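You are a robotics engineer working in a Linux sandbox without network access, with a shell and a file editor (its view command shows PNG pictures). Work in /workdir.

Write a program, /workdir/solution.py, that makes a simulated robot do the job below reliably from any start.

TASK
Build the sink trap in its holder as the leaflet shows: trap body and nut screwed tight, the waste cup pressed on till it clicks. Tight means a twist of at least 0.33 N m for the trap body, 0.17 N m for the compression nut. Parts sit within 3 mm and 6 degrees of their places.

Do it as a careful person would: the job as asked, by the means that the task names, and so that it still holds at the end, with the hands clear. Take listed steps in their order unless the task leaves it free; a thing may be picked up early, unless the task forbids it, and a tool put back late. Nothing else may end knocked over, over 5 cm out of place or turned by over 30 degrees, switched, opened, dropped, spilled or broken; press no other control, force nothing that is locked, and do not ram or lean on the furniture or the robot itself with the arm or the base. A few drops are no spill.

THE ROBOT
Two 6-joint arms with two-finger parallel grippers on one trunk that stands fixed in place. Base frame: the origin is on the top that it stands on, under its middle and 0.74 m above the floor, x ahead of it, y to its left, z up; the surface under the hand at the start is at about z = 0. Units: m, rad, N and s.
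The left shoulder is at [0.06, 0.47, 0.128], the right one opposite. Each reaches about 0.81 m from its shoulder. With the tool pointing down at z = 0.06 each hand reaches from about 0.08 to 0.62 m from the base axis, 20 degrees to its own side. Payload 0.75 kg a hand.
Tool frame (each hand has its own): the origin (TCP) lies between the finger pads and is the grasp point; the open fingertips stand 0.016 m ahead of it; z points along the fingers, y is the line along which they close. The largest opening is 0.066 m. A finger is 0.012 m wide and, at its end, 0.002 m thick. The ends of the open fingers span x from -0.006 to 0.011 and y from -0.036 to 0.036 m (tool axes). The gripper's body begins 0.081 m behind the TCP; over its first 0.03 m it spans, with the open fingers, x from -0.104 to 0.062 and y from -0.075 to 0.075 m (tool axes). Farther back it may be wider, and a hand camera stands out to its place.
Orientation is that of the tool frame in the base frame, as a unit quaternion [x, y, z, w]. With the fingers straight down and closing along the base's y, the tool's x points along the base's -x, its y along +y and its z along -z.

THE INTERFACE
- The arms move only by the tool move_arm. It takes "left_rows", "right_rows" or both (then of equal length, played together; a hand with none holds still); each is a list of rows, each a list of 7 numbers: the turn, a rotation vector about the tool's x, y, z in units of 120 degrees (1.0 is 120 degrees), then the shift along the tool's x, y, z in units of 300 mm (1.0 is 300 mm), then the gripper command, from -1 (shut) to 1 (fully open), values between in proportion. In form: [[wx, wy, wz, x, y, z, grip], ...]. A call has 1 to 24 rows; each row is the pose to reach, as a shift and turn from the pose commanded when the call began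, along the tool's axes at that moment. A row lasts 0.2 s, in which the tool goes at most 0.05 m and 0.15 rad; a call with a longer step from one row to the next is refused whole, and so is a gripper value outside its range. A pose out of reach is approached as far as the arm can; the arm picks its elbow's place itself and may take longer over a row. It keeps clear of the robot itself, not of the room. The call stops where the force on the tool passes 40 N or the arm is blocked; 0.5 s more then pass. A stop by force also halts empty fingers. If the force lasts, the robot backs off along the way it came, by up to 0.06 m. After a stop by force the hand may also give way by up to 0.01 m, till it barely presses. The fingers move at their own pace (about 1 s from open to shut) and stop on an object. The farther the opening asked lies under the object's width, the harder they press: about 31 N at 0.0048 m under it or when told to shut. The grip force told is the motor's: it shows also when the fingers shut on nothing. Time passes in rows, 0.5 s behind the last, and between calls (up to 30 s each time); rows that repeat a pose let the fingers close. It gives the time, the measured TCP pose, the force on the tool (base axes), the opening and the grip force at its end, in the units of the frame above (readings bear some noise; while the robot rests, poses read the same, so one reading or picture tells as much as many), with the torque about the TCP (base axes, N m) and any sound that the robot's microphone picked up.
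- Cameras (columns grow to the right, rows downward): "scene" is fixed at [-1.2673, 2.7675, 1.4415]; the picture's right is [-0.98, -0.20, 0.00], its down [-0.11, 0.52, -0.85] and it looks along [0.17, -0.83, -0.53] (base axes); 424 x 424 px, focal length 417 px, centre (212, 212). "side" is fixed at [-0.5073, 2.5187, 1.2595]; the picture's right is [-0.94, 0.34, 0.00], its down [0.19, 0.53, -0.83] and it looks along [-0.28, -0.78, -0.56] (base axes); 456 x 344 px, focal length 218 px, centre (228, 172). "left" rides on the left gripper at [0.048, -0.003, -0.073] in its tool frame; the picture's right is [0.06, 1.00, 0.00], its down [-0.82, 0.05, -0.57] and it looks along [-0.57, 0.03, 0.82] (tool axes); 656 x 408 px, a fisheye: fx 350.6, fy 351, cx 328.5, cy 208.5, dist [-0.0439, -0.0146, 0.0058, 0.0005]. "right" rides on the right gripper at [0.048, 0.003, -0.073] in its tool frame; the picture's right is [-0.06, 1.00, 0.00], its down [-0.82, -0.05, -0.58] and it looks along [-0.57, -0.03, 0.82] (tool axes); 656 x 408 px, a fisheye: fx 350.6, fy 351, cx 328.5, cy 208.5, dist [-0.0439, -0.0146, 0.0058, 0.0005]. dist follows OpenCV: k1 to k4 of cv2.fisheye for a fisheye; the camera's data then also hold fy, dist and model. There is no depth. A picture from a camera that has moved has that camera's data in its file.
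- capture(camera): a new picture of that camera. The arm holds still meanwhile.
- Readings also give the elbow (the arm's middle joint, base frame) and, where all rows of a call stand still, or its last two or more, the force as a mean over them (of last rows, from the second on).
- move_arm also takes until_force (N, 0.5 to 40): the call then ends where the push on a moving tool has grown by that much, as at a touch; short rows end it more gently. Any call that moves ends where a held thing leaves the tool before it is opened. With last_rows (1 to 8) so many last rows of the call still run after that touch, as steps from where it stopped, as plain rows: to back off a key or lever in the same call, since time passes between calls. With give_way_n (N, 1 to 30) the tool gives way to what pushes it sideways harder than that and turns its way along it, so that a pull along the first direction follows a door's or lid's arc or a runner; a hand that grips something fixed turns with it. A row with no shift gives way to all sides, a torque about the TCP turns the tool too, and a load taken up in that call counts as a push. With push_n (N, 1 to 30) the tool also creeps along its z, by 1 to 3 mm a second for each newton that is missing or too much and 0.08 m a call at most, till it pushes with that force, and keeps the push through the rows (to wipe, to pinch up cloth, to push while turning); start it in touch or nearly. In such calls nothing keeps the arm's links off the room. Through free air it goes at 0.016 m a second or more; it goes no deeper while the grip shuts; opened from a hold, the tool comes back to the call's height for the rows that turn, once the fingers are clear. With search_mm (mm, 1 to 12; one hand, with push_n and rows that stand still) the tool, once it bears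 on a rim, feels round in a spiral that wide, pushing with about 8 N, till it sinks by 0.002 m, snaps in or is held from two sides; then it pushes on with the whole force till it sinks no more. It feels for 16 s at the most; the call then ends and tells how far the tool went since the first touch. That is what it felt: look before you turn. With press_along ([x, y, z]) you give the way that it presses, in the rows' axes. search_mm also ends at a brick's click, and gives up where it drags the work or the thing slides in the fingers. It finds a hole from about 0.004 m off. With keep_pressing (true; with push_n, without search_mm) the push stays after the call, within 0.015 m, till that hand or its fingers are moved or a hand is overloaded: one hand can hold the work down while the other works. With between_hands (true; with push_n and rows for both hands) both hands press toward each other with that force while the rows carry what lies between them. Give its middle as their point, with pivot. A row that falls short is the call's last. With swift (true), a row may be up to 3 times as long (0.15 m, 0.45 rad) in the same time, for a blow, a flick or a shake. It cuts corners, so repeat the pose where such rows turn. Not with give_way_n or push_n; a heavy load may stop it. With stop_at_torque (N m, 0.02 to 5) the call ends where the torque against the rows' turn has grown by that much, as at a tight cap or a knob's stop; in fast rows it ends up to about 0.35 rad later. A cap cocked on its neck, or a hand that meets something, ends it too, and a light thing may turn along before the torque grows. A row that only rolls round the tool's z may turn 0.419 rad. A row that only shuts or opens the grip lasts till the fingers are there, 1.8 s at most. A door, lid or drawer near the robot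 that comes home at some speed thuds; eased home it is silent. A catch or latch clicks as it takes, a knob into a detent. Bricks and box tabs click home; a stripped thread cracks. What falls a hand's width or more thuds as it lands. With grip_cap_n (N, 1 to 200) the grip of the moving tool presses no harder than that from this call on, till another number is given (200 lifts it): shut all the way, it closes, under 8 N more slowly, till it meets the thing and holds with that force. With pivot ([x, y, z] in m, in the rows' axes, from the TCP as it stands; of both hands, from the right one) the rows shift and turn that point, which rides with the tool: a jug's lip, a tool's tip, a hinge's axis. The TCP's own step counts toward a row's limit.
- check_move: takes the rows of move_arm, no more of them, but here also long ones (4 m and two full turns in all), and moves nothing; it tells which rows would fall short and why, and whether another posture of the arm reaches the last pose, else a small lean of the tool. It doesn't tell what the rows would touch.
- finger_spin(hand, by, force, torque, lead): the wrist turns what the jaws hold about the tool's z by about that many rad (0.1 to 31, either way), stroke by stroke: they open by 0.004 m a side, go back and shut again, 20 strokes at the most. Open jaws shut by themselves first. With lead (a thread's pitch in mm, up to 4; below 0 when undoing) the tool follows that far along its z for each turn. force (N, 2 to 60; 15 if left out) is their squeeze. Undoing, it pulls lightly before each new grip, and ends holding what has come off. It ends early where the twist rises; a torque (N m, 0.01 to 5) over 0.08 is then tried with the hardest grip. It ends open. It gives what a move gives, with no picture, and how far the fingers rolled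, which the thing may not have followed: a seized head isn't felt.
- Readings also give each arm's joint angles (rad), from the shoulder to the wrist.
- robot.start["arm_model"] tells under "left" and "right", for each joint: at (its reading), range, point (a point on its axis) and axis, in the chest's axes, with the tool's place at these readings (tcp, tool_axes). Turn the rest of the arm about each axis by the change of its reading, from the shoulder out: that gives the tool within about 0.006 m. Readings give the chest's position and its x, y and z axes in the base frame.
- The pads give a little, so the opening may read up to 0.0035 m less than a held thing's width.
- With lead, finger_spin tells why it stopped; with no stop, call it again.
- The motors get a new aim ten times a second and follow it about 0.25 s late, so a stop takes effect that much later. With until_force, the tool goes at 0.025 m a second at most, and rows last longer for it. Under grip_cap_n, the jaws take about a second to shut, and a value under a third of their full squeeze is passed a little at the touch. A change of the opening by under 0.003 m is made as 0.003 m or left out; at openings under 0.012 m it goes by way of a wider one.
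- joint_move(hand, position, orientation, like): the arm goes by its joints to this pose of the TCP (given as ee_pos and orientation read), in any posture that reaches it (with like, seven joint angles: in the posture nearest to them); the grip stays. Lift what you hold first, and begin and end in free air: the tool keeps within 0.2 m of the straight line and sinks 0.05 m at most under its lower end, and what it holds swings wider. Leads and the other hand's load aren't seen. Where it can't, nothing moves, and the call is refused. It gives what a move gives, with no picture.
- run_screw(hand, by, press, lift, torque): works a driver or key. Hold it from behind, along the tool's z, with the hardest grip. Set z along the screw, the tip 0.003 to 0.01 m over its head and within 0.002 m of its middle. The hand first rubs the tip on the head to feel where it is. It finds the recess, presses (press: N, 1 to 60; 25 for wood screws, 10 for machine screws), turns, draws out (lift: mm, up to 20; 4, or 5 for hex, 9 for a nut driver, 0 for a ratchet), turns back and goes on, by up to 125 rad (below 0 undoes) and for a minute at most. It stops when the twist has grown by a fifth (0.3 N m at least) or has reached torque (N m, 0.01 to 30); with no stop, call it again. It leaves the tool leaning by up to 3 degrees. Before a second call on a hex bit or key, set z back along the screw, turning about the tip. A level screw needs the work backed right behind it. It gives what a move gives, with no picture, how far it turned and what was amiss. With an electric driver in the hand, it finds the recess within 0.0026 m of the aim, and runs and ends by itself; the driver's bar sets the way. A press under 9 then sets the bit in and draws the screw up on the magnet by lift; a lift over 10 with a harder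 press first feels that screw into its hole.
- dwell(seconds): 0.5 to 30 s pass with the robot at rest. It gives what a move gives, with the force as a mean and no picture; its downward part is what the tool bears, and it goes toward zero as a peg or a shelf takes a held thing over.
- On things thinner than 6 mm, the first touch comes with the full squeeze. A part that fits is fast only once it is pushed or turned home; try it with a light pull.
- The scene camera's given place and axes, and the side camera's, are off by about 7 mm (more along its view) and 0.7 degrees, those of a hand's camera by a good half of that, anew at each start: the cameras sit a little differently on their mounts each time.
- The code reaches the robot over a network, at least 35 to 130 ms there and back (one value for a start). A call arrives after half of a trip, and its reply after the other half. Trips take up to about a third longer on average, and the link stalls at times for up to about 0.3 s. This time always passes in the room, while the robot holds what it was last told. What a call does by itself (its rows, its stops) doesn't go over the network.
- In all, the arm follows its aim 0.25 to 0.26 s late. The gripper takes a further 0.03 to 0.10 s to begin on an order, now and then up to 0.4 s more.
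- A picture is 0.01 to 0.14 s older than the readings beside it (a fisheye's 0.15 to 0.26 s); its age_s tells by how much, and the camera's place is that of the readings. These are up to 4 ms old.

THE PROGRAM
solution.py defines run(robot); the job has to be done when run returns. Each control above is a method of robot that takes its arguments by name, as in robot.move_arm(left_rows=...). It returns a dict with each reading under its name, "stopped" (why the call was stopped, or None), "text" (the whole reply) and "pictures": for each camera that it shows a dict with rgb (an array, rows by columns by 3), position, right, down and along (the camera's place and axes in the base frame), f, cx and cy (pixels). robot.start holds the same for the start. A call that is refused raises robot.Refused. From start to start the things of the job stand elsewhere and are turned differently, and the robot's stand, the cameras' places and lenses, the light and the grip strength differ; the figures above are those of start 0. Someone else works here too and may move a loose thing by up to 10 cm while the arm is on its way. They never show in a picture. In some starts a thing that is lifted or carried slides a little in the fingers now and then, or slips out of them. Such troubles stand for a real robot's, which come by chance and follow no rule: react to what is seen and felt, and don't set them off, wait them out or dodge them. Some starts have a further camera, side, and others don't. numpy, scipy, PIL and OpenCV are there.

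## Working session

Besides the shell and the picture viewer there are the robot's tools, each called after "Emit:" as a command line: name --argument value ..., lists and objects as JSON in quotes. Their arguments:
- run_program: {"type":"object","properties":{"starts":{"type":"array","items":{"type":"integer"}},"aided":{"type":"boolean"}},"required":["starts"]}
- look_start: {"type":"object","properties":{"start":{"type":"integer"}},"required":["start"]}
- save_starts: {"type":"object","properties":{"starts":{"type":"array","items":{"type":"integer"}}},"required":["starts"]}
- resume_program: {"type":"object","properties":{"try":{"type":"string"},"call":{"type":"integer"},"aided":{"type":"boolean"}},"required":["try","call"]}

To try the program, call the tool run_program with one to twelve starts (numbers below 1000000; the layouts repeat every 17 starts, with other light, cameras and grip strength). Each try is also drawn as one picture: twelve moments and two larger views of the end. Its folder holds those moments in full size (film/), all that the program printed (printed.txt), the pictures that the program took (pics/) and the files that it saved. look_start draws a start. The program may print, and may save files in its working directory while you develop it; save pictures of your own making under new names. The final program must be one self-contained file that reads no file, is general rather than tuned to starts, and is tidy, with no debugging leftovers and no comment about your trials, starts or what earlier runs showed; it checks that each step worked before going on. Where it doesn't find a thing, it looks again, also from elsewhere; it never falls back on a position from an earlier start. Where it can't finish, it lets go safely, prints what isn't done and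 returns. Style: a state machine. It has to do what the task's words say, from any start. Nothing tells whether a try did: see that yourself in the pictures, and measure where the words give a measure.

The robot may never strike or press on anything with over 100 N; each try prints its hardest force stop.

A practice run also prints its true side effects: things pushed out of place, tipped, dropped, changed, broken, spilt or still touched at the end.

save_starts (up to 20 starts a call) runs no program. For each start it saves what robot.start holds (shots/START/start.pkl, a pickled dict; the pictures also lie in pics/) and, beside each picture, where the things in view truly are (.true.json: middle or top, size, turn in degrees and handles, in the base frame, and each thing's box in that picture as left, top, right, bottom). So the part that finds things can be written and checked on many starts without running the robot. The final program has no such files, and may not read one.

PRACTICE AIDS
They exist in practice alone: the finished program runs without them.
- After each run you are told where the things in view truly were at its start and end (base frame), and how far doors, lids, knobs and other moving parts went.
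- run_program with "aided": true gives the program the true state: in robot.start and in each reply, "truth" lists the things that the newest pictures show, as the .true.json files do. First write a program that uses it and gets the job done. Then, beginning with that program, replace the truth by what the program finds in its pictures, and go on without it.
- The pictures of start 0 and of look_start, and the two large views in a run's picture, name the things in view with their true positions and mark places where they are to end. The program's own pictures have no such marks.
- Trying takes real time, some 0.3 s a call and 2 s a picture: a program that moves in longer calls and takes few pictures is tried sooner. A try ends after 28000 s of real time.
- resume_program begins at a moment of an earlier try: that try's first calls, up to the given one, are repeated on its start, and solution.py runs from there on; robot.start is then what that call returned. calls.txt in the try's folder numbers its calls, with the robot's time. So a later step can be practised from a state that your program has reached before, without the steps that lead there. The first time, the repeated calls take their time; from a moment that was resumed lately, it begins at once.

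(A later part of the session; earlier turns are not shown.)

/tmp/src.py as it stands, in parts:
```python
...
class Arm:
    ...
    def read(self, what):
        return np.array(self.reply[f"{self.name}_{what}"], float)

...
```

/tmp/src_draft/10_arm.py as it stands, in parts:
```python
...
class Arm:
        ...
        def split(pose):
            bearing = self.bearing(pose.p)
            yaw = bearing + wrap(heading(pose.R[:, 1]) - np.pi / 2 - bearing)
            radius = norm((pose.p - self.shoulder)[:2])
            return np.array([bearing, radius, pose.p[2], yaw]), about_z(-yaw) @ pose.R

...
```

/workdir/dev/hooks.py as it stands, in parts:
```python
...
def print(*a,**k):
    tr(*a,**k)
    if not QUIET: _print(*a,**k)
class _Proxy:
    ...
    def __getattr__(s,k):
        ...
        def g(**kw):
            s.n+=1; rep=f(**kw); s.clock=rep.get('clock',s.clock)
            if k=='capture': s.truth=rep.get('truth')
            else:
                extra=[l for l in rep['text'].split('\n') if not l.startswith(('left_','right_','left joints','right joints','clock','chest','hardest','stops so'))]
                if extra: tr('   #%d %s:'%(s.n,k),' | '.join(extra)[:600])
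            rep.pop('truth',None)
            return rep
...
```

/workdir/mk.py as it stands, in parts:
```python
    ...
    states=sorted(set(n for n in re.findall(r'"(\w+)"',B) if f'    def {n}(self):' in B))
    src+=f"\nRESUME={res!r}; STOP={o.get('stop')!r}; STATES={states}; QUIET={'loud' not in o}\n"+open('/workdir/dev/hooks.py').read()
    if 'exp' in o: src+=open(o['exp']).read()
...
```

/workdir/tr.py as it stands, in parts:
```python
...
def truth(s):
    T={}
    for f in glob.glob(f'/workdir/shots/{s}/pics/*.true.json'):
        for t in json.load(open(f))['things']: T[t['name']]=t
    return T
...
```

```bash
cd /workdir; cat src/20_shapes.py src/30_vision.py src/40_calib.py; cat dev/ed.py dev/p1.py; cat dev/lib.py
```

```text
# ------------------------------------------------------------------ shapes

RAY_STEPS = np.r_[np.arange(0.8, 10, 0.8), np.arange(10, 110, 1.6)] * MM


class Solid:
    """A section (r, z in mm, anticlockwise) swept round an axis, smoothly or in six flats.

    `edges` lists for points on its edges: the place, the direction and the two faces' normals.
    """

    def __init__(self, section, hexagonal=False, frame=Pose()):
        self.hexagonal, self.frame = hexagonal, frame
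        section = np.array(section, float)
        raster = np.zeros((320, 180), np.uint8)
        cv2.fillPoly(raster, [np.round((section + [0, 1]) * 64).astype(np.int32)], 1, shift=4)
        self.raster = cv2.erode(raster, np.ones((3, 3), np.uint8), borderType=cv2.BORDER_REPLICATE)
        corners = np.insert(section, 1, 0, axis=1) * MM
        runs = np.roll(corners, -1, axis=0) - corners
        normals = unit(np.cross([0, 1, 0], runs))
        edges = []
        for corner, run, before, after in zip(corners, runs, np.roll(normals, 1, axis=0), normals):
            if corner[0] == 0:
                continue
            sides = 6 if hexagonal else max(int(2.5 * corner[0] / MM), 16)
            half = np.tan(np.pi / sides)
            level = [[corner + [0, share * half * corner[0], 0], [0, 1, 0], before, after]
                     for share in (np.linspace(-0.8, 0.8, 10) if hexagonal else [0]) if before @ run < 0]
            count = int(abs(run[2]) / (3 * MM))
            upright = [[point + [0, half * point[0], 0], unit(run), after, about_z(2 * np.pi / sides) @ after]
                       for point in (corner + run * (index + 0.5) / count for index in range(count))]
            edges += [np.reshape(level + upright, (-1, 4, 3)) @ (frame.R @ about_z(2 * np.pi * side / sides)).T
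                      for side in range(sides)]
        self.edges = np.vstack(edges)
        self.edges[:, 0] += frame.p

    def holds(self, points):
        points = self.frame.inward(points) * (4 / MM)
        radius = np.hypot(points[..., 0], points[..., 1])
        if self.hexagonal:
            radius *= np.cos(wrap(np.arctan2(points[..., 1], points[..., 0]), 60 * DEG))
        rows = np.clip(points[..., 2] + 4.5, 0, self.raster.shape[0] - 1).astype(int)
        return self.raster[rows, np.minimum(radius + 0.5, self.raster.shape[1] - 1).astype(int)] > 0


@dataclass(eq=False)
class Shape:
    name: str
    tint: str           # the colour channel in which it stands out
    levels: tuple       # heights at which its foot usually stands, mm
    marks: list         # circles to search for: r (below 0 for a hole) and z, mm
    solids: list
    period: float = 0   # the turn after which it looks the same; 0 if round

    def __post_init__(self):
        self.edges = np.vstack([solid.edges for solid in self.solids])
        self.height = self.edges[:, 0, 2].max()
        self.radius = norm(self.edges[:, 0, :2]).max()
        self.crown = self.marks[0][1] * MM * UP

    def hides(self, points, eye, steps=RAY_STEPS):
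        rays = points[:, None] + unit(eye - points)[:, None] * steps[:, None]
        return np.any([solid.holds(rays).any(axis=1) for solid in self.solids], axis=0)

    def outline(self, eye):
        """Edge points seen from the eye, their directions, and the way in which the tint falls.

        Light parts show their shading; the others only stand out against what lies behind them.
        """
        points, along, first, second = self.edges.transpose(1, 0, 2)
        facing = [np.sum((eye - points) * normals, axis=1) > 0 for normals in (first, second)]
        contour = facing[0] != facing[1]
        drop = (first - second)[:, 2:]
        shaded = self.tint == "light"
        seen = contour | (facing[0] & (abs(drop[:, 0]) > 0.8) & shaded)
        seen[seen] = ~self.hides(points[seen], eye, RAY_STEPS if shaded else np.r_[RAY_STEPS, -RAY_STEPS])
        out = np.where(contour[:, None], first + second, (second - first) * drop)
        return points[seen], along[seen], out[seen]


def ring(inner, outer, top, bottom=0):
    return [(inner, bottom), (outer, bottom), (outer, top), (inner, top)]


HOLDER = Shape("trap holder", "blue", (0,), [(40, 39), (40, 24), (-28, 39), (-26, 24)],
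               [Solid([(25, 24), (38.2, 24), (38.2, 39), (26.9, 39), (25, 36)], hexagonal=True)], 60 * DEG)
BOWL = Shape("trap bowl", "light", (4,), [(24, 61), (-20.4, 61)],
             [Solid([(0, 15.8), (29, 15.8), (29, 45.3), (24, 45.3), (24, 60.7), (22.3, 62.4), (20.5, 61), (20.5, 18),
                     (0, 18)]),
              Solid(ring(0, 24.3, 16), hexagonal=True)], 60 * DEG)
CATCHER = Shape("sediment catcher", "green", (4,), [(19.2, 15), (19.2, 0), (6.3, 58.5)],
                [Solid([(0, 0), (19.2, 0), (19.2, 15), (17.1, 15), (17.1, 2), (2.5, 2), (2.5, 45), (6.3, 45),
                        (6.3, 58.5), (0, 58.5)])])
BOWL_SEAL = Shape("bowl seal", "dark", (12,), [(28.7, 2.5), (-24.1, 2.5)], [Solid(ring(24.3, 28.5, 4.4, 0.4))])
BODY = Shape("trap body", "light", (4, 0), [(20.6, 67.2), (-16.45, 67.2)],
             [Solid([(25, 0), (29, 0), (29, 17.8), (25, 17.8), (25, 52), (20.6, 52), (20.6, 66.4), (18.6, 68),
                     (16.5, 66.4), (16.5, 38), (13.5, 38), (13.5, 35), (20, 35), (20, 16), (25, 16)]),
              Solid([(13.5, 22), (16, 22), (16, 41), (17, 41), (17, 49), (13.5, 49)],
                    frame=Pose([0, 0, 36 * MM], about_y(90 * DEG)))], 360 * DEG)
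PIPE = Shape("inlet pipe", "light", (4,), [(15.8, 72.8), (-13.4, 72.8)],
             [Solid([(13.6, 0), (16, 0), (16, 71.7), (14.8, 73), (13.6, 73)])])
PIPE_SEAL = Shape("pipe seal", "red", (12,), [(20.8, 4), (-16.4, 4)], [Solid(ring(16.8, 20.3, 7.8, 0.2))])
THRUST_RING = Shape("thrust ring", "blue", (12,), [(20.6, 2.5), (-16.6, 2.5)], [Solid(ring(16.8, 20.3, 4.8, 0.2))])
NUT = Shape("compression nut", "light", (4, 0), [(25.5, 27), (-16.65, 27)],
            [Solid([(21, 0), (26.2, 0), (26.1, 25.5), (24.5, 27.5), (16.8, 27.5), (17.3, 25), (21, 25)])])
CUP = Shape("waste cup", "light", (4,), [(29.4, 38.5), (-12, 21)],
            [Solid([(16.5, 0), (20, 0), (20, 16.3), (28.6, 16.3), (28.6, 36), (29.5, 38.4), (28.6, 39), (26.2, 38.7),
                    (24.9, 37), (24.9, 21), (11.8, 21), (11.8, 16.3), (16.5, 16.3)])])
STRAINER = Shape("strainer basket", "light", (4,), [(24, 15), (-21.6, 15), (6.4, 30.5)],
                 [Solid([(0, 0), (24, 0), (24, 14.6), (22.2, 14.6), (22.2, 2), (2.5, 2), (2.5, 19), (6.5, 19),
                         (6.4, 30.3), (0, 31)])])
SHAPES = [HOLDER, BOWL, CATCHER, BOWL_SEAL, BODY, PIPE, PIPE_SEAL, THRUST_RING, NUT, CUP, STRAINER]
RINGS = [BOWL_SEAL, PIPE_SEAL, THRUST_RING]


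class Fingers:
    """The fingers as their hand's camera sees them, in the tool's frame (mm, y from the pad outward)."""

    CORNERS = np.array([(-33, 8.8, -71), (-19.75, 5.1, -35), (-1.18, -0.12, 15.9), (8.57, -0.13, 15.9),
                        (8.57, 2.1, 15.9), (14.14, 14.4, -12), (17.5, 21, -26), (25, 30, -28), (25, 90, -30),
                        (25, 90, -71)])
    tint = "dark"

    def __init__(self, gap):
        self.sides = [(self.CORNERS * MM + [0, gap / 2, 0]) * [1, side, 1] for side in (1, -1)]

    def borders(self):
        return [np.vstack([np.linspace(a, b, 8) for a, b in zip(corners, np.roll(corners, -1, axis=0))])
                for corners in self.sides]

    def outline(self, eye):
        edges = []
        for corners in self.sides:
            middle = corners[1:6].mean(axis=0)
            for first, count in ((1, 25), (2, 10), (4, 20)):
                start, end = corners[first:first + 2]
                edges += [(point, unit(end - start), point - middle)
                          for point in np.linspace(start, end, count + 2)[1:-1]]
        return np.array(edges).transpose(1, 0, 2)


# ------------------------------------------------------------------ vision

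TINTS = {
    "light": lambda r, g, b: np.minimum(r, b),
    "dark": lambda r, g, b: -(r + g + b) / 3,
    "red": lambda r, g, b: r - g,
    "green": lambda r, g, b: g - r,
    "blue": lambda r, g, b: b - r,
    "any": lambda r, g, b: np.dstack([r, g, b]),
}
TABLE_MIDDLE, TABLE_SPAN = np.array([0.3, 0.05, 0.0]), 0.55
FAINT = 3.0     # grey levels per pixel at which an edge counts by half


def sample(image, pixels, border=cv2.BORDER_CONSTANT):
    shape = pixels.shape[:-1] + image.shape[2:]
    if not pixels.size:
        return np.zeros(shape)
    spots = pixels.reshape(len(pixels), -1, 2).astype(np.float32)
    return cv2.remap(image, spots, None, cv2.INTER_LINEAR, borderMode=border).reshape(shape)


class View:
    """A hand camera's picture with the readings that go with it."""

    def __init__(self, arm, picture, close_up=False):
        self.arm, self.picture, self.close_up = arm, picture, close_up
        self.reading = stated_camera(picture) * arm.stated_mount.inverse()
        self.joints, self.gap = arm.joints, arm.gap
        self.update()

    def camera_for(self, errors):
        return self.arm.true_pose(self.reading, self.joints, errors) * self.arm.mount_for(errors)

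    def update(self):
        """Takes over the arm's latest calibration."""
        self.camera = self.camera_for(self.arm.errors)
        free = np.zeros(self.picture["rgb"].shape[:2], np.uint8)
        cv2.circle(free, (int(self.picture["cx"]), int(self.picture["cy"])), 340, 1, -1)
        for border in Fingers(self.gap).borders():
            cv2.fillPoly(free, [np.round(self.pixels(self.arm.mount.inward(border))).astype(np.int32)], 0)
        self.free = cv2.erode(free, np.ones((9, 9), np.uint8), borderValue=0)

    def from_hand(self):
        """The same view with the tool's frame in place of the base frame."""
        view = copy(self)
        view.camera = self.arm.mount
        return view

    def pixels(self, rays):
        lens = self.picture
        off_axis = np.hypot(rays[..., 0], rays[..., 1]) + 1e-12
        angle = np.arctan2(off_axis, rays[..., 2])
        bent = angle * np.polyval(np.r_[lens["dist"][::-1], 1], np.minimum(angle, 1.4) ** 2)
        return (rays[..., :2] * (bent / off_axis)[..., None] * [lens["f"], lens["fy"]]
                + [lens["cx"] - 0.5, lens["cy"] - 0.5])

    def project(self, points):
        return self.pixels(self.camera.inward(points))

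    def shows(self, points):
        return sample(self.free, self.project(points)) > 0

    def tinted(self, tint, window=...):
        return TINTS[tint](*cv2.split(self.picture["rgb"][window].astype(np.float32)))

    def slope(self, tint, pixels, normals, blur):
        """The tint's rise along the normals, in a blurred cut of the picture round the pixels."""
        size, spots, rim = self.free.shape[::-1], pixels.reshape(-1, 2), 3 * blur + 3
        low = np.clip(spots.min(axis=0, initial=max(size)) - rim, 0, np.subtract(size, 1)).astype(int)
        high = np.clip(spots.max(axis=0, initial=0) + rim, low + 1, size).astype(int)
        cut = cv2.GaussianBlur(self.tinted(tint, np.s_[low[1]:high[1], low[0]:high[0]]), (0, 0), blur)
        ahead, behind = (sample(cut, pixels - low + way * normals, cv2.BORDER_REPLICATE) for way in (1, -1))
        return (ahead - behind) * (max(blur, 1) / 2)

    def fall(self, tint, pixels, normals, blur=0.8):
        """How steeply the tint falls along the normals.  In a close-up any edge may be a light part's."""
        fall = -self.slope(tint, pixels, normals, blur)
        if tint == "light" and self.close_up:
            return 0.2 * fall + 0.8 * norm(self.slope("any", pixels, normals, blur)) / np.sqrt(3)
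        return fall

    def outline(self, shape, pose, screens=()):
        """The shape's edge points that neither fingers nor screens hide, and their normals in the picture."""
        points, along, out = shape.outline(pose.inward(self.camera.p))
        points, along, out = pose.outward(points), along @ pose.R.T, out @ pose.R.T
        seen = self.shows(points)
        for screen, place in screens:
            seen &= ~screen.hides(place.inward(points), place.inward(self.camera.p))
        points, along, out = points[seen], along[seen], out[seen]
        pixels = self.project(points)
        normals = unit(self.project(points + 1e-5 * along) - pixels) @ [[0, 1], [-1, 0]]
        outward = np.sum((self.project(points + 1e-5 * out) - pixels) * normals, axis=1)
        return points, normals * np.sign(outward)[:, None]

    def match(self, tint, points, normals, reach):
        """For each point the offset (pixels) to the likeliest edge within reach, and a weight."""
        offsets = np.arange(-reach - 1, reach + 1.1, 0.5)
        spots = self.project(points)[:, None] + normals[:, None] * offsets[:, None]
        fall = self.fall(tint, spots, normals[:, None])
        before, here, after = fall[:, :-4], fall[:, 2:-2], fall[:, 4:]
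        peaks = np.where((here >= fall[:, 1:-3]) & (here >= fall[:, 3:-1]), np.maximum(here, 0), 0)
        best = np.arange(len(points)), np.argmax(peaks * np.exp(-1.5 * (offsets[2:-2] / reach) ** 2), axis=1)
        fine = (after - before)[best] / np.maximum(4 * here - 2 * before - 2 * after, 1e-6)[best]
        return offsets[2:-2][best[1]] + np.clip(fine, -0.5, 0.5), peaks[best] ** 2 / (peaks[best] ** 2 + FAINT ** 2)


@dataclass
class Fit:
    pose: Pose
    support: float      # the share of the outline in sight that lies on an edge
    count: int          # points of the outline in sight


def doubt(across, up, tilt, yaw):
    """A spread for `fit`, from mm and degrees."""
    return np.r_[np.array([across, across, up]) * MM, np.array([tilt, tilt, yaw]) * DEG]


def fit(views, shape, pose, spread, reaches=(6, 4, 3, 2, 2), screens=()):
    """Draws the shape's outline onto the edges in the views; spread is the doubt in the first pose."""
    start, support = pose, np.zeros(0)
    for reach in reaches:
        matrix = np.diag(1 / np.square(spread))
        pull = matrix @ start.twist_from(pose)
        support = np.zeros(0)
        for view in views:
            points, normals = view.outline(shape, pose, screens)
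            offsets, weights = view.match(shape.tint, points, normals, reach)
            moved = view.project(points[:, None] + 1e-5 * np.eye(3)) - view.project(points)[:, None]
            slopes = np.sum(moved * normals[:, None], axis=2) / 1e-5
            slopes = np.c_[slopes, np.cross(points - pose.p, slopes)]
            weights = weights / (1 + (2.5 * offsets / reach) ** 2)
            matrix += (slopes.T * weights) @ slopes
            pull += (slopes.T * weights) @ offsets
            support = np.r_[support, weights]
        pose = pose.nudged(np.linalg.solve(matrix, pull))
    return Fit(pose, support.sum() / max(len(support), 1), len(support))


def contrast(views, shape, pose, blur, screens=()):
    """How well the shape's outline agrees with the views, from -1 to 1."""
    falls = np.zeros(1)
    for view in views:
        points, normals = view.outline(shape, pose, screens)
        falls = np.r_[falls, view.fall(shape.tint, view.project(points), normals, blur)]
< truncated lines 290-314 >
....meshgrid(*axes), axis=-1).reshape(-1, len(spans))


def search(views, shape, centre, span, level, cell=1.25 * MM):
    """Maps how well the shape's marks agree with the views for each place of its foot round the centre."""
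    coarse = int(span / cell / 4) + 1
    ticks = (np.arange(8 * coarse) - 4 * coarse + 0.5) * cell
    places = np.dstack(np.meshgrid(*map(np.float32, (centre[0] + ticks, centre[1] + ticks, [level]))))
    scores = np.zeros(places.shape[:2], np.float32)
    for height in {z for _, z in shape.marks}:
        plane = cv2.resize(places, (coarse, coarse), interpolation=cv2.INTER_AREA) + height * MM * UP
        field, total = np.zeros((2,) + scores.shape, np.float32), 0.3
        for view in views:
            nearness = np.minimum(0.3 / norm(plane - view.camera.p), 1) ** 4
            layers = cv2.resize(np.dstack([view.project(plane), nearness]).astype(np.float32), scores.shape)
            image = cv2.GaussianBlur(sample(view.tinted(shape.tint), layers[..., :2]), (0, 0), 0.6)
            weight = sample(view.free, layers[..., :2]) * layers[..., 2]
            slope = np.array(np.gradient(image)[::-1])
            field += slope * (weight / (np.hypot(*slope) + 2 * FAINT))
            total = total + weight
        size = int(shape.radius / cell) + 3
        spokes = np.array(np.mgrid[-size:size + 1, -size:size + 1][::-1]) * cell
        distance = np.hypot(*spokes) + 1e-9
        kernel = 0
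        for radius in (r * MM for r, z in shape.marks if z == height):
            band = np.exp(-((distance - abs(radius)) / cell) ** 2)
            kernel = kernel - np.sign(radius) * spokes / distance * band / band.sum()
        scores += sum(cv2.filter2D(layer / total, -1, weights, borderType=cv2.BORDER_CONSTANT)
                      for layer, weights in zip(field, kernel))
    return places.reshape(-1, 3), scores.ravel() / len(shape.marks)


def neighbours(shape, place, places):
    return [(other, spot) for other, spot in places.items() if other is not shape and apart(spot.p, place.p) < 0.13]


def vacant(spots, shape, places):
    """Which spots no other shape takes up."""
    return np.all([apart(spots, place.p) > 0.03 for other, place in places.items() if other is not shape], axis=0)


def find(views, shape, centre, span, places, levels=None):
    """The best fit of the upright shape within span of the centre, or None."""
    fits = []
    for level in levels or shape.levels:
        spots, scores = search(views, shape, centre, span + shape.radius, level * MM)
        scores *= vacant(spots, shape, places)
        for _ in range(2):
            pose = Pose(spots[np.argmax(scores)])
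            if scores.max() > 0.15:
                near = [view for view in views if norm(view.camera.p - pose.p) < 0.38]
                screens = neighbours(shape, pose, places)
                pose = best_turn(near, shape, pose, screens)
                fits.append(fit(near, shape, pose, doubt(3, 3, 0.01, 5 if shape.period else 0.01), screens=screens))
            scores *= apart(spots, pose.p) > 0.02
    best = max(fits, key=lambda found: found.support, default=None)
    return best if best and best.support > 0.35 and best.count > 40 else None


def seek(views, shape, pose, across, up, tilt=0.01, screens=()):
    """The best fit of the shape within so many mm of the pose."""
    shifts = lattice(across * MM, across * MM, up * MM, step=MM)
    pose, _ = best_shift(views, shape, pose, shifts, 1.5, screens)
    return fit(views, shape, pose, doubt(2, min(up, 2) + 0.01, tilt, 3 if shape.period else 0.01), screens=screens)


def seek_askew(views, shape, middle, tilts, across, up, screens=()):
    """The best fit of the shape with its middle near that point, leaning any way by one of the tilts (degrees)."""
    foot, shifts = Pose(-shape.height / 2 * UP), lattice(across * MM, across * MM, up * MM, step=2 * MM)
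    guesses = [best_shift(views, shape, Pose(middle, about_z(yaw) @ about_y(tilt * DEG)) * foot, shifts, 2.5, screens)
               for tilt in tilts for yaw in np.arange(0, 360, 20 if tilt else 360) * DEG]
    starts = [pose for pose, _ in sorted(guesses, key=lambda guess: -guess[1])[:4]]
    return max((fit(views, shape, pose, doubt(3, 3, 10, 10), (8, 5, 3, 2, 2), screens) for pose in starts),
               key=lambda found: found.support)


def find_in_hand(view, shape, expected, screens):
    """The best fit in the tool's frame of a part that may have slid or swung between the pads."""
    view, pad = view.from_hand(), Pose([0, 0, 0.012])
    shifts = lattice(9 * MM, 0, 9 * MM, step=0.7 * MM) + 5 * MM * UP
    guesses = [best_shift([view], shape, pad * Pose(R=about_y(angle)) * pad.inverse() * expected, shifts, 2, screens)
               for angle in np.linspace(-1, 1, 13) * (48 if shape in RINGS else 24) * DEG]
    starts = [expected] + [pose for pose, _ in sorted(guesses, key=lambda guess: -guess[1])[:3]]
    fits = [fit([view], shape, pose, doubt(3, 3, 5, 5), (8, 5, 3, 2, 2), screens) for pose in starts]
    return max(fits, key=lambda found: found.support + 0.08 * (found is fits[0]))


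# ------------------------------------------------------------- calibration

def calibrate_mount(arm, views):
    """Finds the camera's place on the hand from the fingers, which stay sharp in the mean of all views."""
    view = views[0].from_hand()
    view.picture = dict(view.picture, rgb=sum(other.picture["rgb"] / len(views) for other in views))
    view.free = np.ones_like(view.free)
    fingers = Fingers(view.gap)
    pose, _ = best_shift([view], fingers, Pose(), lattice(*[12 * MM] * 3, step=MM), blur=3)
    found = fit([view], fingers, pose, doubt(5, 5, 0.5, 0.5), reaches=(8, 6, 4, 3, 2, 2))
    arm.seen_mount = found.pose.inverse() * arm.mount
    arm.errors[12:] = 0
    for other in views:
        other.update()
    return found


def rough_sightings(views):
    """Each view's best match for each shape, where several views roughly agree on its place."""
    sightings, places = [], {}
    for shape in (HOLDER, PIPE_SEAL, THRUST_RING, CATCHER, BOWL_SEAL, STRAINER, CUP, BOWL):
        hits = []
        for view in views:
            ahead = view.camera.p + 0.2 * view.camera.R[:, 2]
            spots, scores = search([view], shape, ahead, 0.22, shape.levels[0] * MM, cell=1.7 * MM)
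            scores *= vacant(spots, shape, places)
            hits.append((view, spots[np.argmax(scores)], scores.max()))
        _, spots, scores = map(np.array, zip(*hits))
        near = norm(spots[:, None] - spots) < 0.05
        agreed = near[np.argmax(near @ scores ** 4)]
        agreed &= scores > 0.6 * scores[agreed].max()
        places[shape] = Pose(spots[agreed].mean(axis=0))
        sightings += [(view, shape, view.project(spot + shape.crown))
                      for (view, spot, _), kept in zip(hits, agreed) if kept]
    return sightings, places


def fine_sightings(views, places, reaches):
    sightings = []
    for view in views:
        for shape, place in places.items():
            crown = place.outward(shape.crown)
            if norm(crown - view.camera.p) < 0.42 and view.shows(crown[None])[0]:
                found = fit([view], shape, place, doubt(5, 1, 0.01, 0.01), reaches, neighbours(shape, place, places))
                if found.support > 0.45 and found.count > 50:
                    sightings.append((view, shape, view.project(found.pose.outward(shape.crown))))
    return sightings


def adjust(arms, sightings, places, scatter):
    """Solves for the arms' errors and the shapes' places; returns the sightings' misses in pixels."""
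    shapes = list(places)
    by_view = {}
    for view, shape, pixel in sightings:
        by_view.setdefault(view, []).append(np.r_[shapes.index(shape), pixel])
    by_view = {view: np.array(rows) for view, rows in by_view.items()}
    crowns = np.array([shape.crown for shape in shapes])
    levels = np.array([np.mean(shape.levels) for shape in shapes]) * MM
    slack = np.array([np.std(shape.levels) + 0.3 for shape in shapes]) * MM

    def unpack(values):
        errors, feet = np.split(values, [len(arms) * len(Arm.SPREAD)])
        return dict(zip(arms, errors.reshape(len(arms), -1) * Arm.SPREAD)), feet.reshape(-1, 3) * 0.01

    def misses(values):
        errors, feet = unpack(values)
        return np.vstack([view.pixels(view.camera_for(errors[view.arm]).inward((feet + crowns)[rows[:, 0].astype(int)]))
                          - rows[:, 1:] for view, rows in by_view.items()])

    def residuals(values):
        miss = misses(values) / scatter
        size = norm(miss)[:, None] / 2 + 1e-9
        return np.r_[(miss * np.sqrt(np.log1p(size ** 2)) / size).ravel(),
                     values[:-3 * len(shapes)], (unpack(values)[1][:, 2] - levels) / slack, (values - first) / 100]

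    first = np.concatenate([arm.errors / Arm.SPREAD for arm in arms] + [places[shape].p / 0.01 for shape in shapes])
    best = least_squares(residuals, first, ftol=1e-3, max_nfev=12).x
    errors, feet = unpack(best)
    for arm in arms:
        arm.errors = errors[arm]
    for shape, foot in zip(shapes, feet):
        places[shape] = Pose(foot, places[shape].R)
    return norm(misses(best))


def calibrate(arms, views):
    """Calibrates the arms on the views; returns the places of the shapes that they show."""
    for arm in arms:
        calibrate_mount(arm, [view for view in views if view.arm is arm])
    sightings, places = rough_sightings(views)
    for scatter, reaches in ((3, (8, 5, 3, 2)), (1, (3, 2, 2)), (0.4, None)):
        misses = adjust(arms, sightings, places, scatter)
        for view in views:
            view.update()
        if scatter == 1:
            for shape in SHAPES:
                centre, span = (places[shape].p, 0.06) if shape in places else (TABLE_MIDDLE, TABLE_SPAN)
                found = find(views, shape, centre, span, places)
                tr(shape.name, found and '%.2f'%found.support, end='; ')
                if found:
                    places[shape] = found.pose
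        if reaches:
            sightings = fine_sightings(views, places, reaches)
    tr(len(misses), np.percentile(misses, [50, 80, 100]))
    return places

def sub(f,a,b):
    s=open(f).read(); assert s.count(a)==1,(f,a,s.count(a)); open(f,'w').write(s.replace(a,b))
def between(f,a,b,new):
    s=open(f).read(); i=s.index(a); j=s.index(b,i+1) if b else len(s); open(f,'w').write(s[:i]+new+s[j:])
H,A,S,V,C,P,B=['/workdir/src/'+n+'.py' for n in '00_head 10_arm 20_shapes 30_vision 40_calib 50_plan 60_builder'.split()]
from lib import *
st=pickle.load(open('/workdir/shots/0/start.pkl','rb'))
for s in range(17):
    T=truth(s); B=Builder(Rb(st)); B.places={BY[n]:tfoot(t) for n,t in T.items() if n in BY}
    out=[];t0=time.time()
    for k,step in enumerate(STEPS):
        B.done=k
        if step.shape in B.places:
            p=B.places[step.shape].p; a=min(B.arms,key=lambda a:norm(p-a.shoulder))
            vs=[plan_view(a,p+step.shape.height/2*UP,.18,sw,B.places) for sw in(-28,28)]
            d=''.join('!' if v is None else '+' if norm((v*a.mount).p-p)>.23 else '' for v in vs)
            try:
                arm,g=plan_grasp(B.arms,step,B.places)
                d+='%s%d/%d/%d'%(arm.name[0],round(180-g.tilt/DEG),round(wrap(heading(g.R[:,1])-np.pi/2-arm.bearing(p))/DEG),min(99,clearance(g,step.opening,B.places,step.shape)/MM))
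            except Setback as e: d+='NONE'
            if k in(3,7,8,9) or 'NONE' in d or '!' in d: out.append(d)
        B.places[step.shape]=Pose(B.on_axis(step.rest))
        top=B.on_axis(max(step.seat+step.shape.height/MM,step.entry))
        if any(plan_view(arm,top,.17,sw,B.places) is None for sw in(-28,28)): out.append('NOVIEW')
        if step.torque or step.shape is CUP:
            a,p,sw=plan_stroke(B.arms,B.on_axis(step.rest+step.tips+2),B.places,(144,96) if step.torque else (0,)); out.append('[%s%d:%d]'%(a.name[0],round(180-p.tilt/DEG),round(sw/DEG)))
        if step.shape is BODY:
            o=''
            for yaw in range(0,180,15):
                try: a,p,sw=plan_stroke(B.arms,B.on_axis(99),B.places,(45,30),yaw*DEG); o+=a.name[0] if p.tilt>3.13 else a.name[0].upper()
                except Setback: o+='-'
            out.append(o)
    print(s,*out,'%.0fs'%(time.time()-t0))
import glob,time
from u import *
exec(compile(''.join(open(f).read() for f in sorted(glob.glob('/workdir/src/*.py'))),'src','exec'))
open('/tmp/src.py','w').write(''.join(open(f).read() for f in sorted(glob.glob('/workdir/src/*.py'))))
class Rb:
    def check_move(s,**k): return {"text":""}
    def __init__(s,st): s.start=st
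BY={s.name:s for s in SHAPES}
def tfoot(t):
    o=np.r_[t['centre'][:2],t['foot_top_z'][0]]
    if t['name']=='trap body': o=o-about_z(np.radians(t['yaw']))@[.01,0,0]
    return Pose(o,about_z(t['yaw']*DEG))
def survey(path):
    st,L=pickle.load(open(path,'rb')); rb=Rb(st); A={h:Arm(rb,h) for h in('left','right')}; V=[]
    for tag,h,rep,p,tr in L:
        A[h].reply=rep; V.append(View(A[h],p))
    return A,V
def over(v,items,k=2,mask=True):
    im=cv2.resize(v.picture['rgb'].astype(np.uint8),None,fx=k,fy=k,interpolation=cv2.INTER_CUBIC)
    if mask:
        cs,_=cv2.findContours(cv2.resize(v.free,None,fx=k,fy=k),cv2.RETR_LIST,cv2.CHAIN_APPROX_NONE); cv2.drawContours(im,cs,-1,(0,255,255))
    for sh,po in items:
        P,N=v.outline(sh,po,[i for i in items if i[0] is not sh and hasattr(i[0],'hides')])
        o,w=v.match(sh.tint,P,N,2); w=w/(1+(1.25*o)**2)
        for u,ww in zip(v.project(P),w): cv2.circle(im,tuple(np.round((u+.5)*k-.5).astype(int).tolist()),1 if k>1 else 0,(0,255,0) if ww>.5 else (255,0,255),-1)
    return im
SURV=sorted(glob.glob('/workdir/runs/00[89]_*/log.pkl'))
def _dec(x,A):
    if not isinstance(x,tuple): return x
    return {'#P':lambda:Pose(x[1],x[2]),'#S':lambda:BY[x[1]],'#A':lambda:A[x[1]],'#D':lambda:{_dec(k,A):_dec(v,A) for k,v in x[1]},'#L':lambda:[_dec(v,A) for v in x[1]]}[x[0]]()
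def restore(ck):
    B=Builder(Rb(ck['start'])); A={a.name:a for a in B.arms}
    for k,v in ck['B'].items():
        try: setattr(B,k,_dec(v,A))
        except AttributeError: pass
    for h in A:
        for k,v in ck['A'][h].items(): setattr(A[h],k,_dec(v,A))
    return B,A
def views(run,sel=None):
    out=[]
    for path in sorted(glob.glob(f'/workdir/runs/{run}*/views.pkl')):
        f=open(path,'rb')
        while 1:
            try: d=pickle.load(f)
            except EOFError: break
            if sel and not (sel(d) if callable(sel) else d['n'] in sel or d['tag'] in sel): continue
            B,A=restore(d); v=View(A[d['arm']],d['pic'],d.get('close',False)); v.B=B; v.n=d['n']; v.tag=d['tag']; v.run=path.split('/')[-2]; v.T={t['name']:t for t in d['truth'] or []}; out.append(v)
    return out
def moves(run):
    f=open(glob.glob(f'/workdir/runs/{run}*/moves.pkl')[0],'rb'); L=[]
    while 1:
        try: L.append(pickle.load(f))
        except EOFError: break
    return {k:np.array([d[k] for d in L]) for k in L[0]}
```

```bash
cd /workdir; sed -i '/every row is in reach/d; /head pan, tilt/d' runs/039*/trace.txt; python3 - <<'P'
import re
s=open('/workdir/dev/hooks.py').read()
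s=s.replace("'hardest','stops so'))]","'hardest','stops so','head pan','every row is in'))]")
open('/workdir/dev/hooks.py','w').write(s)
P
for s in 108 113 117; do echo "### $s"; grep -n "== 7" runs/039_start$s/trace.txt | head -4; awk '/== 7locate/{f=1} f' runs/039_start$s/trace.txt | grep -v '^ *s ' | cut -c1-260 | head -14; done
```

```text
### 108
623:== 7locate call 660 t 792.4
627:== 7pick call 666 t 800.8
646:== 7carry call 696 t 824.2
649:== 7recover call 696 t 824.2
== 7locate call 660 t 792.4
   view 663 [('t pipe', [0.259, 0.073], [0.114, 0.187], 0, -59.0), ('on nut', [0.101, -0.311], [0.0, 0.028], 0, 93.0)]
   view 666 [('t pipe', [0.259, 0.073], [0.114, 0.187], 0, -59.0), ('on nut', [0.101, -0.311], [0.0, 0.028], 0, 93.0)]
locate 0.52 314 [-0.2   0.83 -4.68  0.    0.    0.  ] 0
== 7pick call 666 t 800.8
   #667 check_move: right hand would fall short: row 1 (row 1: the arm would meet the robot's body; short by 0.019 m and 0.576 rad; another posture of the arm reaches the last pose)
   view 673 [('t pipe', [0.259, 0.073], [0.114, 0.187], 0, -59.0), ('on nut', [0.101, -0.311], [0.0, 0.028], 0, 93.0)]
pick right lean 35 0.73 144 [ 0.08 -0.77  2.56]
   view 696 [('t pipe', [0.259, 0.073], [0.114, 0.187], 0, -59.0), ('on nut', [0.103, -0.312], [0.026, 0.054], 1, 93.0)]
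held 0.0515 0.73 [-0.43  0.21 -0.26  0.81 -0.09  1.02]
== 7carry call 696 t 824.2
TIGHTWAY [35.   36.58 30.83]
compression nut, carry: there is no free way
== 7recover call 696 t 824.2
### 113
694:== 7locate call 741 t 888.1
698:== 7pick call 747 t 896.4
702:== 7recover call 749 t 896.4
703:== 7locate call 755 t 899.9
== 7locate call 741 t 888.1
   view 744 [('t pipe', [0.194, -0.049], [0.114, 0.187], 0, -100.0), ('on nut', [0.173, -0.378], [0.004, 0.032], 0, -41.0)]
   view 747 [('t pipe', [0.194, -0.049], [0.114, 0.187], 0, -100.0), ('on nut', [0.173, -0.378], [0.004, 0.032], 0, -41.0)]
locate 0.75 313 [ 0.21  0.11 -0.37 -0.   -0.   -0.  ] 0
== 7pick call 747 t 896.4
   #748 check_move: right hand would fall short: row 1 (row 1: the arm would meet the robot's body; short by 0.071 m and 0.419 rad; another posture of the arm reaches the last pose)
   #749 check_move: right hand would fall short: row 1 (row 1: the arm would meet the robot's body; short by 0.07 m and 0.541 rad; another posture of the arm reaches the last pose)
compression nut, pick: no free grasp is in reach
== 7recover call 749 t 896.4
== 7locate call 755 t 899.9
   view 758 [('t pipe', [0.194, -0.049], [0.114, 0.187], 0, -100.0), ('on nut', [0.173, -0.378], [0.004, 0.032], 0, -41.0)]
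   view 761 [('t pipe', [0.194, -0.049], [0.114, 0.187], 0, -100.0), ('on nut', [0.173, -0.378], [0.004, 0.032], 0, -41.0)]
locate 0.69 318 [-0.08 -0.11  0.42 -0.   -0.   -0.  ] 0
== 7pick call 761 t 906.3
### 117
557:== 7locate call 589 t 692.2
561:== 7pick call 595 t 700.2
591:== 7recover call 623 t 700.2
592:== 7locate call 629 t 704.6
== 7locate call 589 t 692.2
   view 592 [('on nut', [0.181, -0.355], [0.0, 0.028], 0, 67.0)]
   view 595 [('on nut', [0.181, -0.355], [0.0, 0.028], 0, 67.0)]
locate 0.63 322 [ 0.23  0.42 -0.79 -0.    0.    0.  ] 0
== 7pick call 595 t 700.2
   #596 check_move: right hand would fall short: row 1 (row 1: the arm would meet the robot's body; short by 0.072 m and 1.885 rad; no clear posture reaches the last pose from here; it does with the tool turned by [-0.384, 0.279, -0.227] rad about the base axe
   #597 check_move: right hand would fall short: row 1 (row 1: the arm would meet the robot's body; short by 0.071 m and 2.129 rad; no clear posture reaches the last pose from here; it does with the tool turned by [-0.297, 0.367, -0.227] rad about the base axe
   #598 check_move: right hand would fall short: row 1 (row 1: the arm would meet the robot's body; short by 0.07 m and 2.356 rad; no clear posture reaches the last pose from here; it does with the tool turned by [-0.105, 0.209, -0.105] rad about the base axes
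   #599 check_move: right hand would fall short: row 1 (row 1: the arm would meet the robot's body; short by 0.071 m and 1.937 rad; no clear posture reaches the last pose from here; it does with the tool turned by [-0.367, 0.262, -0.262] rad about the base axe
   #600 check_move: right hand would fall short: row 1 (row 1: the arm would meet the robot's body; short by 0.07 m and 2.147 rad; no clear posture reaches the last pose from here; it does with the tool turned by [-0.279, 0.349, -0.262] rad about the base axes
   #601 check_move: right hand would fall short: row 1 (row 1: the arm would meet the robot's body; short by 0.069 m and 2.374 rad; no clear posture reaches the last pose from here; it does with the tool turned by [-0.087, 0.209, -0.14] rad about the base axes
   #602 check_move: right hand would fall short: row 1 (row 1: the arm would meet the robot's body; short by 0.07 m and 1.955 rad; no clear posture reaches the last pose from here; it does with the tool turned by [-0.349, 0.244, -0.314] rad about the base axes
   #603 check_move: right hand would fall short: row 1 (row 1: the arm would meet the robot's body; short by 0.044 m and 1.833 rad; another posture of the arm reaches the last pose)
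   #604 check_move: right hand would fall short: row 1 (row 1: the arm would meet the robot's body; short by 0.069 m and 2.182 rad; no clear posture reaches the last pose from here; it does with the tool turned by [-0.262, 0.332, -0.314] rad about the base axe
```

```bash
cd /workdir; ls runs/039_start117 runs/039_start117/film | head -40; cd dev; cat > p2.py <<'P'
from lib import *
for s in range(17):
    T=truth(s)
    print(s,' '.join('%s(%d,%d,%d)'%(n.split()[-1][:4],t['centre'][0]*1000,t['centre'][1]*1000,t['foot_top_z'][0]*1000) for n,t in T.items() if t['centre'][1]<-0.12 or 'holder' in n))
P
python3 p2.py
```

```text
runs/039_start117:
calls.txt
ck
film
film.png
moves.pkl
pics
printed.txt
solution.py
trace.txt
views.pkl

runs/039_start117/film:
00_0s.png
01_27s.png
02_66s.png
03_115s.png
04_143s.png
05_199s.png
06_246s.png
07_341s.png
08_420s.png
09_520s.png
10_713s.png
11_785s.png
0 hold(346,60,0) pipe(385,-150,4) seal(300,-150,12) ring(220,-150,12) bask(307,-260,4) nut(230,-260,4) cup(385,-260,4) tray(305,-215,0)Traceback (most recent call last):
  File "/workdir/dev/p2.py", line 4, in <module>
    print(s,' '.join('%s(%d,%d,%d)'%(n.split()[-1][:4],t['centre'][0]*1000,t['centre'][1]*1000,t['foot_top_z'][0]*1000) for n,t in T.items() if t['centre'][1]<-0.12 or 'holder' in n))
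            ~~~~~~~~^^^^^^^^^^^^^^^^^^^^^^^^^^^^^^^^^^^^^^^^^^^^^^^^^^^^^^^^^^^^^^^^^^^^^^^^^^^^^^^^^^^^^^^^^^^^^^^^^^^^^^^^^^^^^^^^^^^^^^^^^^^^^^^^^^^^^^^^^^^^^^^^^^^^^^^^^^^^^^^^^^
  File "/workdir/dev/p2.py", line 4, in <genexpr>
    print(s,' '.join('%s(%d,%d,%d)'%(n.split()[-1][:4],t['centre'][0]*1000,t['centre'][1]*1000,t['foot_top_z'][0]*1000) for n,t in T.items() if t['centre'][1]<-0.12 or 'holder' in n))
                                                                                               ~^^^^^^^^^^^^^^
KeyError: 'foot_top_z'
```

```bash
cd /workdir/dev; sed -i "s/t\['foot_top_z'\]\[0\]/t.get('foot_top_z',[0])[0]/" p2.py; python3 p2.py; python3 -c "
from PIL import Image
ims=[Image.open(f'/workdir/runs/039_start{s}/film.png') for s in (117,)]
print(ims[0].size)"
```

```text
0 hold(346,60,0) pipe(385,-150,4) seal(300,-150,12) ring(220,-150,12) bask(307,-260,4) nut(230,-260,4) cup(385,-260,4) tray(305,-215,0)
1 hold(288,-24,0) pipe(328,-262,4) seal(243,-264,12) ring(163,-267,12) bask(254,-374,4) nut(163,-365,4) cup(332,-372,4) tray(250,-329,0) t-sh(348,-625,0)
2 hold(412,71,0) pipe(453,-150,4) seal(368,-141,12) ring(289,-132,12) bask(364,-251,4) nut(260,-261,4) cup(441,-259,4) tray(366,-206,0)
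3 hold(193,81,0) pipe(321,-151,4) seal(236,-156,12) ring(156,-161,12) bask(250,-266,4) nut(173,-270,4) cup(327,-261,4) tray(245,-221,0) t-sh(348,-526,0) bask(360,-518,0)
4 hold(263,3,0) pipe(395,-205,4) seal(311,-209,12) ring(231,-213,12) bask(323,-318,4) nut(123,-327,0) cup(401,-314,4) tray(319,-273,0)
5 hold(339,54,0) pipe(388,-150,4) seal(303,-155,12) ring(223,-159,12) bask(317,-264,4) nut(158,-255,0) cup(395,-259,4) tray(312,-219,0)
6 hold(259,74,0) pipe(391,-147,4) seal(306,-156,12) ring(226,-164,12) bask(324,-265,4) nut(101,-311,0) cup(402,-257,4) tray(318,-220,0)
7 hold(294,5,0) pipe(336,-210,4) seal(251,-201,12) ring(171,-193,12) bask(247,-311,4) nut(170,-304,4) cup(325,-319,4) tray(250,-266,0) t-sh(348,-576,0) bask(360,-568,0)
8 hold(354,-3,0) pipe(377,-213,4) seal(292,-203,12) ring(213,-194,12) bask(287,-313,4) nut(210,-305,4) cup(364,-322,4) tray(290,-268,0)
9 hold(320,64,0) pipe(401,-134,4) seal(317,-144,12) ring(237,-153,12) bask(337,-252,4) nut(114,-243,0) cup(414,-243,4) tray(330,-208,0)
10 hold(267,24,0) pipe(324,-198,4) seal(239,-198,12) bask(244,-308,4) nut(167,-307,4) cup(322,-308,4) t-sh(348,-576,0) bask(360,-568,0) tray(243,-263,0)
11 hold(194,-49,0) pipe(334,-234,4) seal(249,-235,12) ring(169,-237,12) bask(258,-345,4) nut(173,-378,4) cup(336,-344,4) tray(255,-300,0) t-sh(348,-625,0) bask(360,-618,0)
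12 hold(279,-21,0) pipe(406,-233,4) seal(322,-243,12) ring(242,-251,12) bask(341,-351,4) nut(173,-366,0) cup(418,-343,4) tray(334,-307,0) t-sh(398,-625,0) bask(410,-618,0)
13 hold(311,77,0) pipe(431,-159,4) seal(347,-149,12) ring(267,-140,12) bask(340,-259,4) nut(243,-244,4) cup(418,-269,4) tray(344,-214,0) t-sh(448,-526,0)
14 hold(339,50,0) pipe(385,-150,4) seal(300,-150,12) ring(220,-150,12) bask(307,-260,4) nut(147,-249,0) cup(385,-260,4) tray(305,-215,0)
15 hold(384,18,0) pipe(435,-200,4) seal(350,-200,12) ring(270,-200,12) bask(357,-310,4) nut(181,-355,0) cup(435,-310,4) tray(355,-265,0)
16 hold(277,-29,0) pipe(384,-253,4) seal(299,-242,12) ring(220,-232,12) bask(293,-352,4) nut(216,-343,4) cup(370,-362,4) tray(296,-307,0)
(1280, 1000)
```

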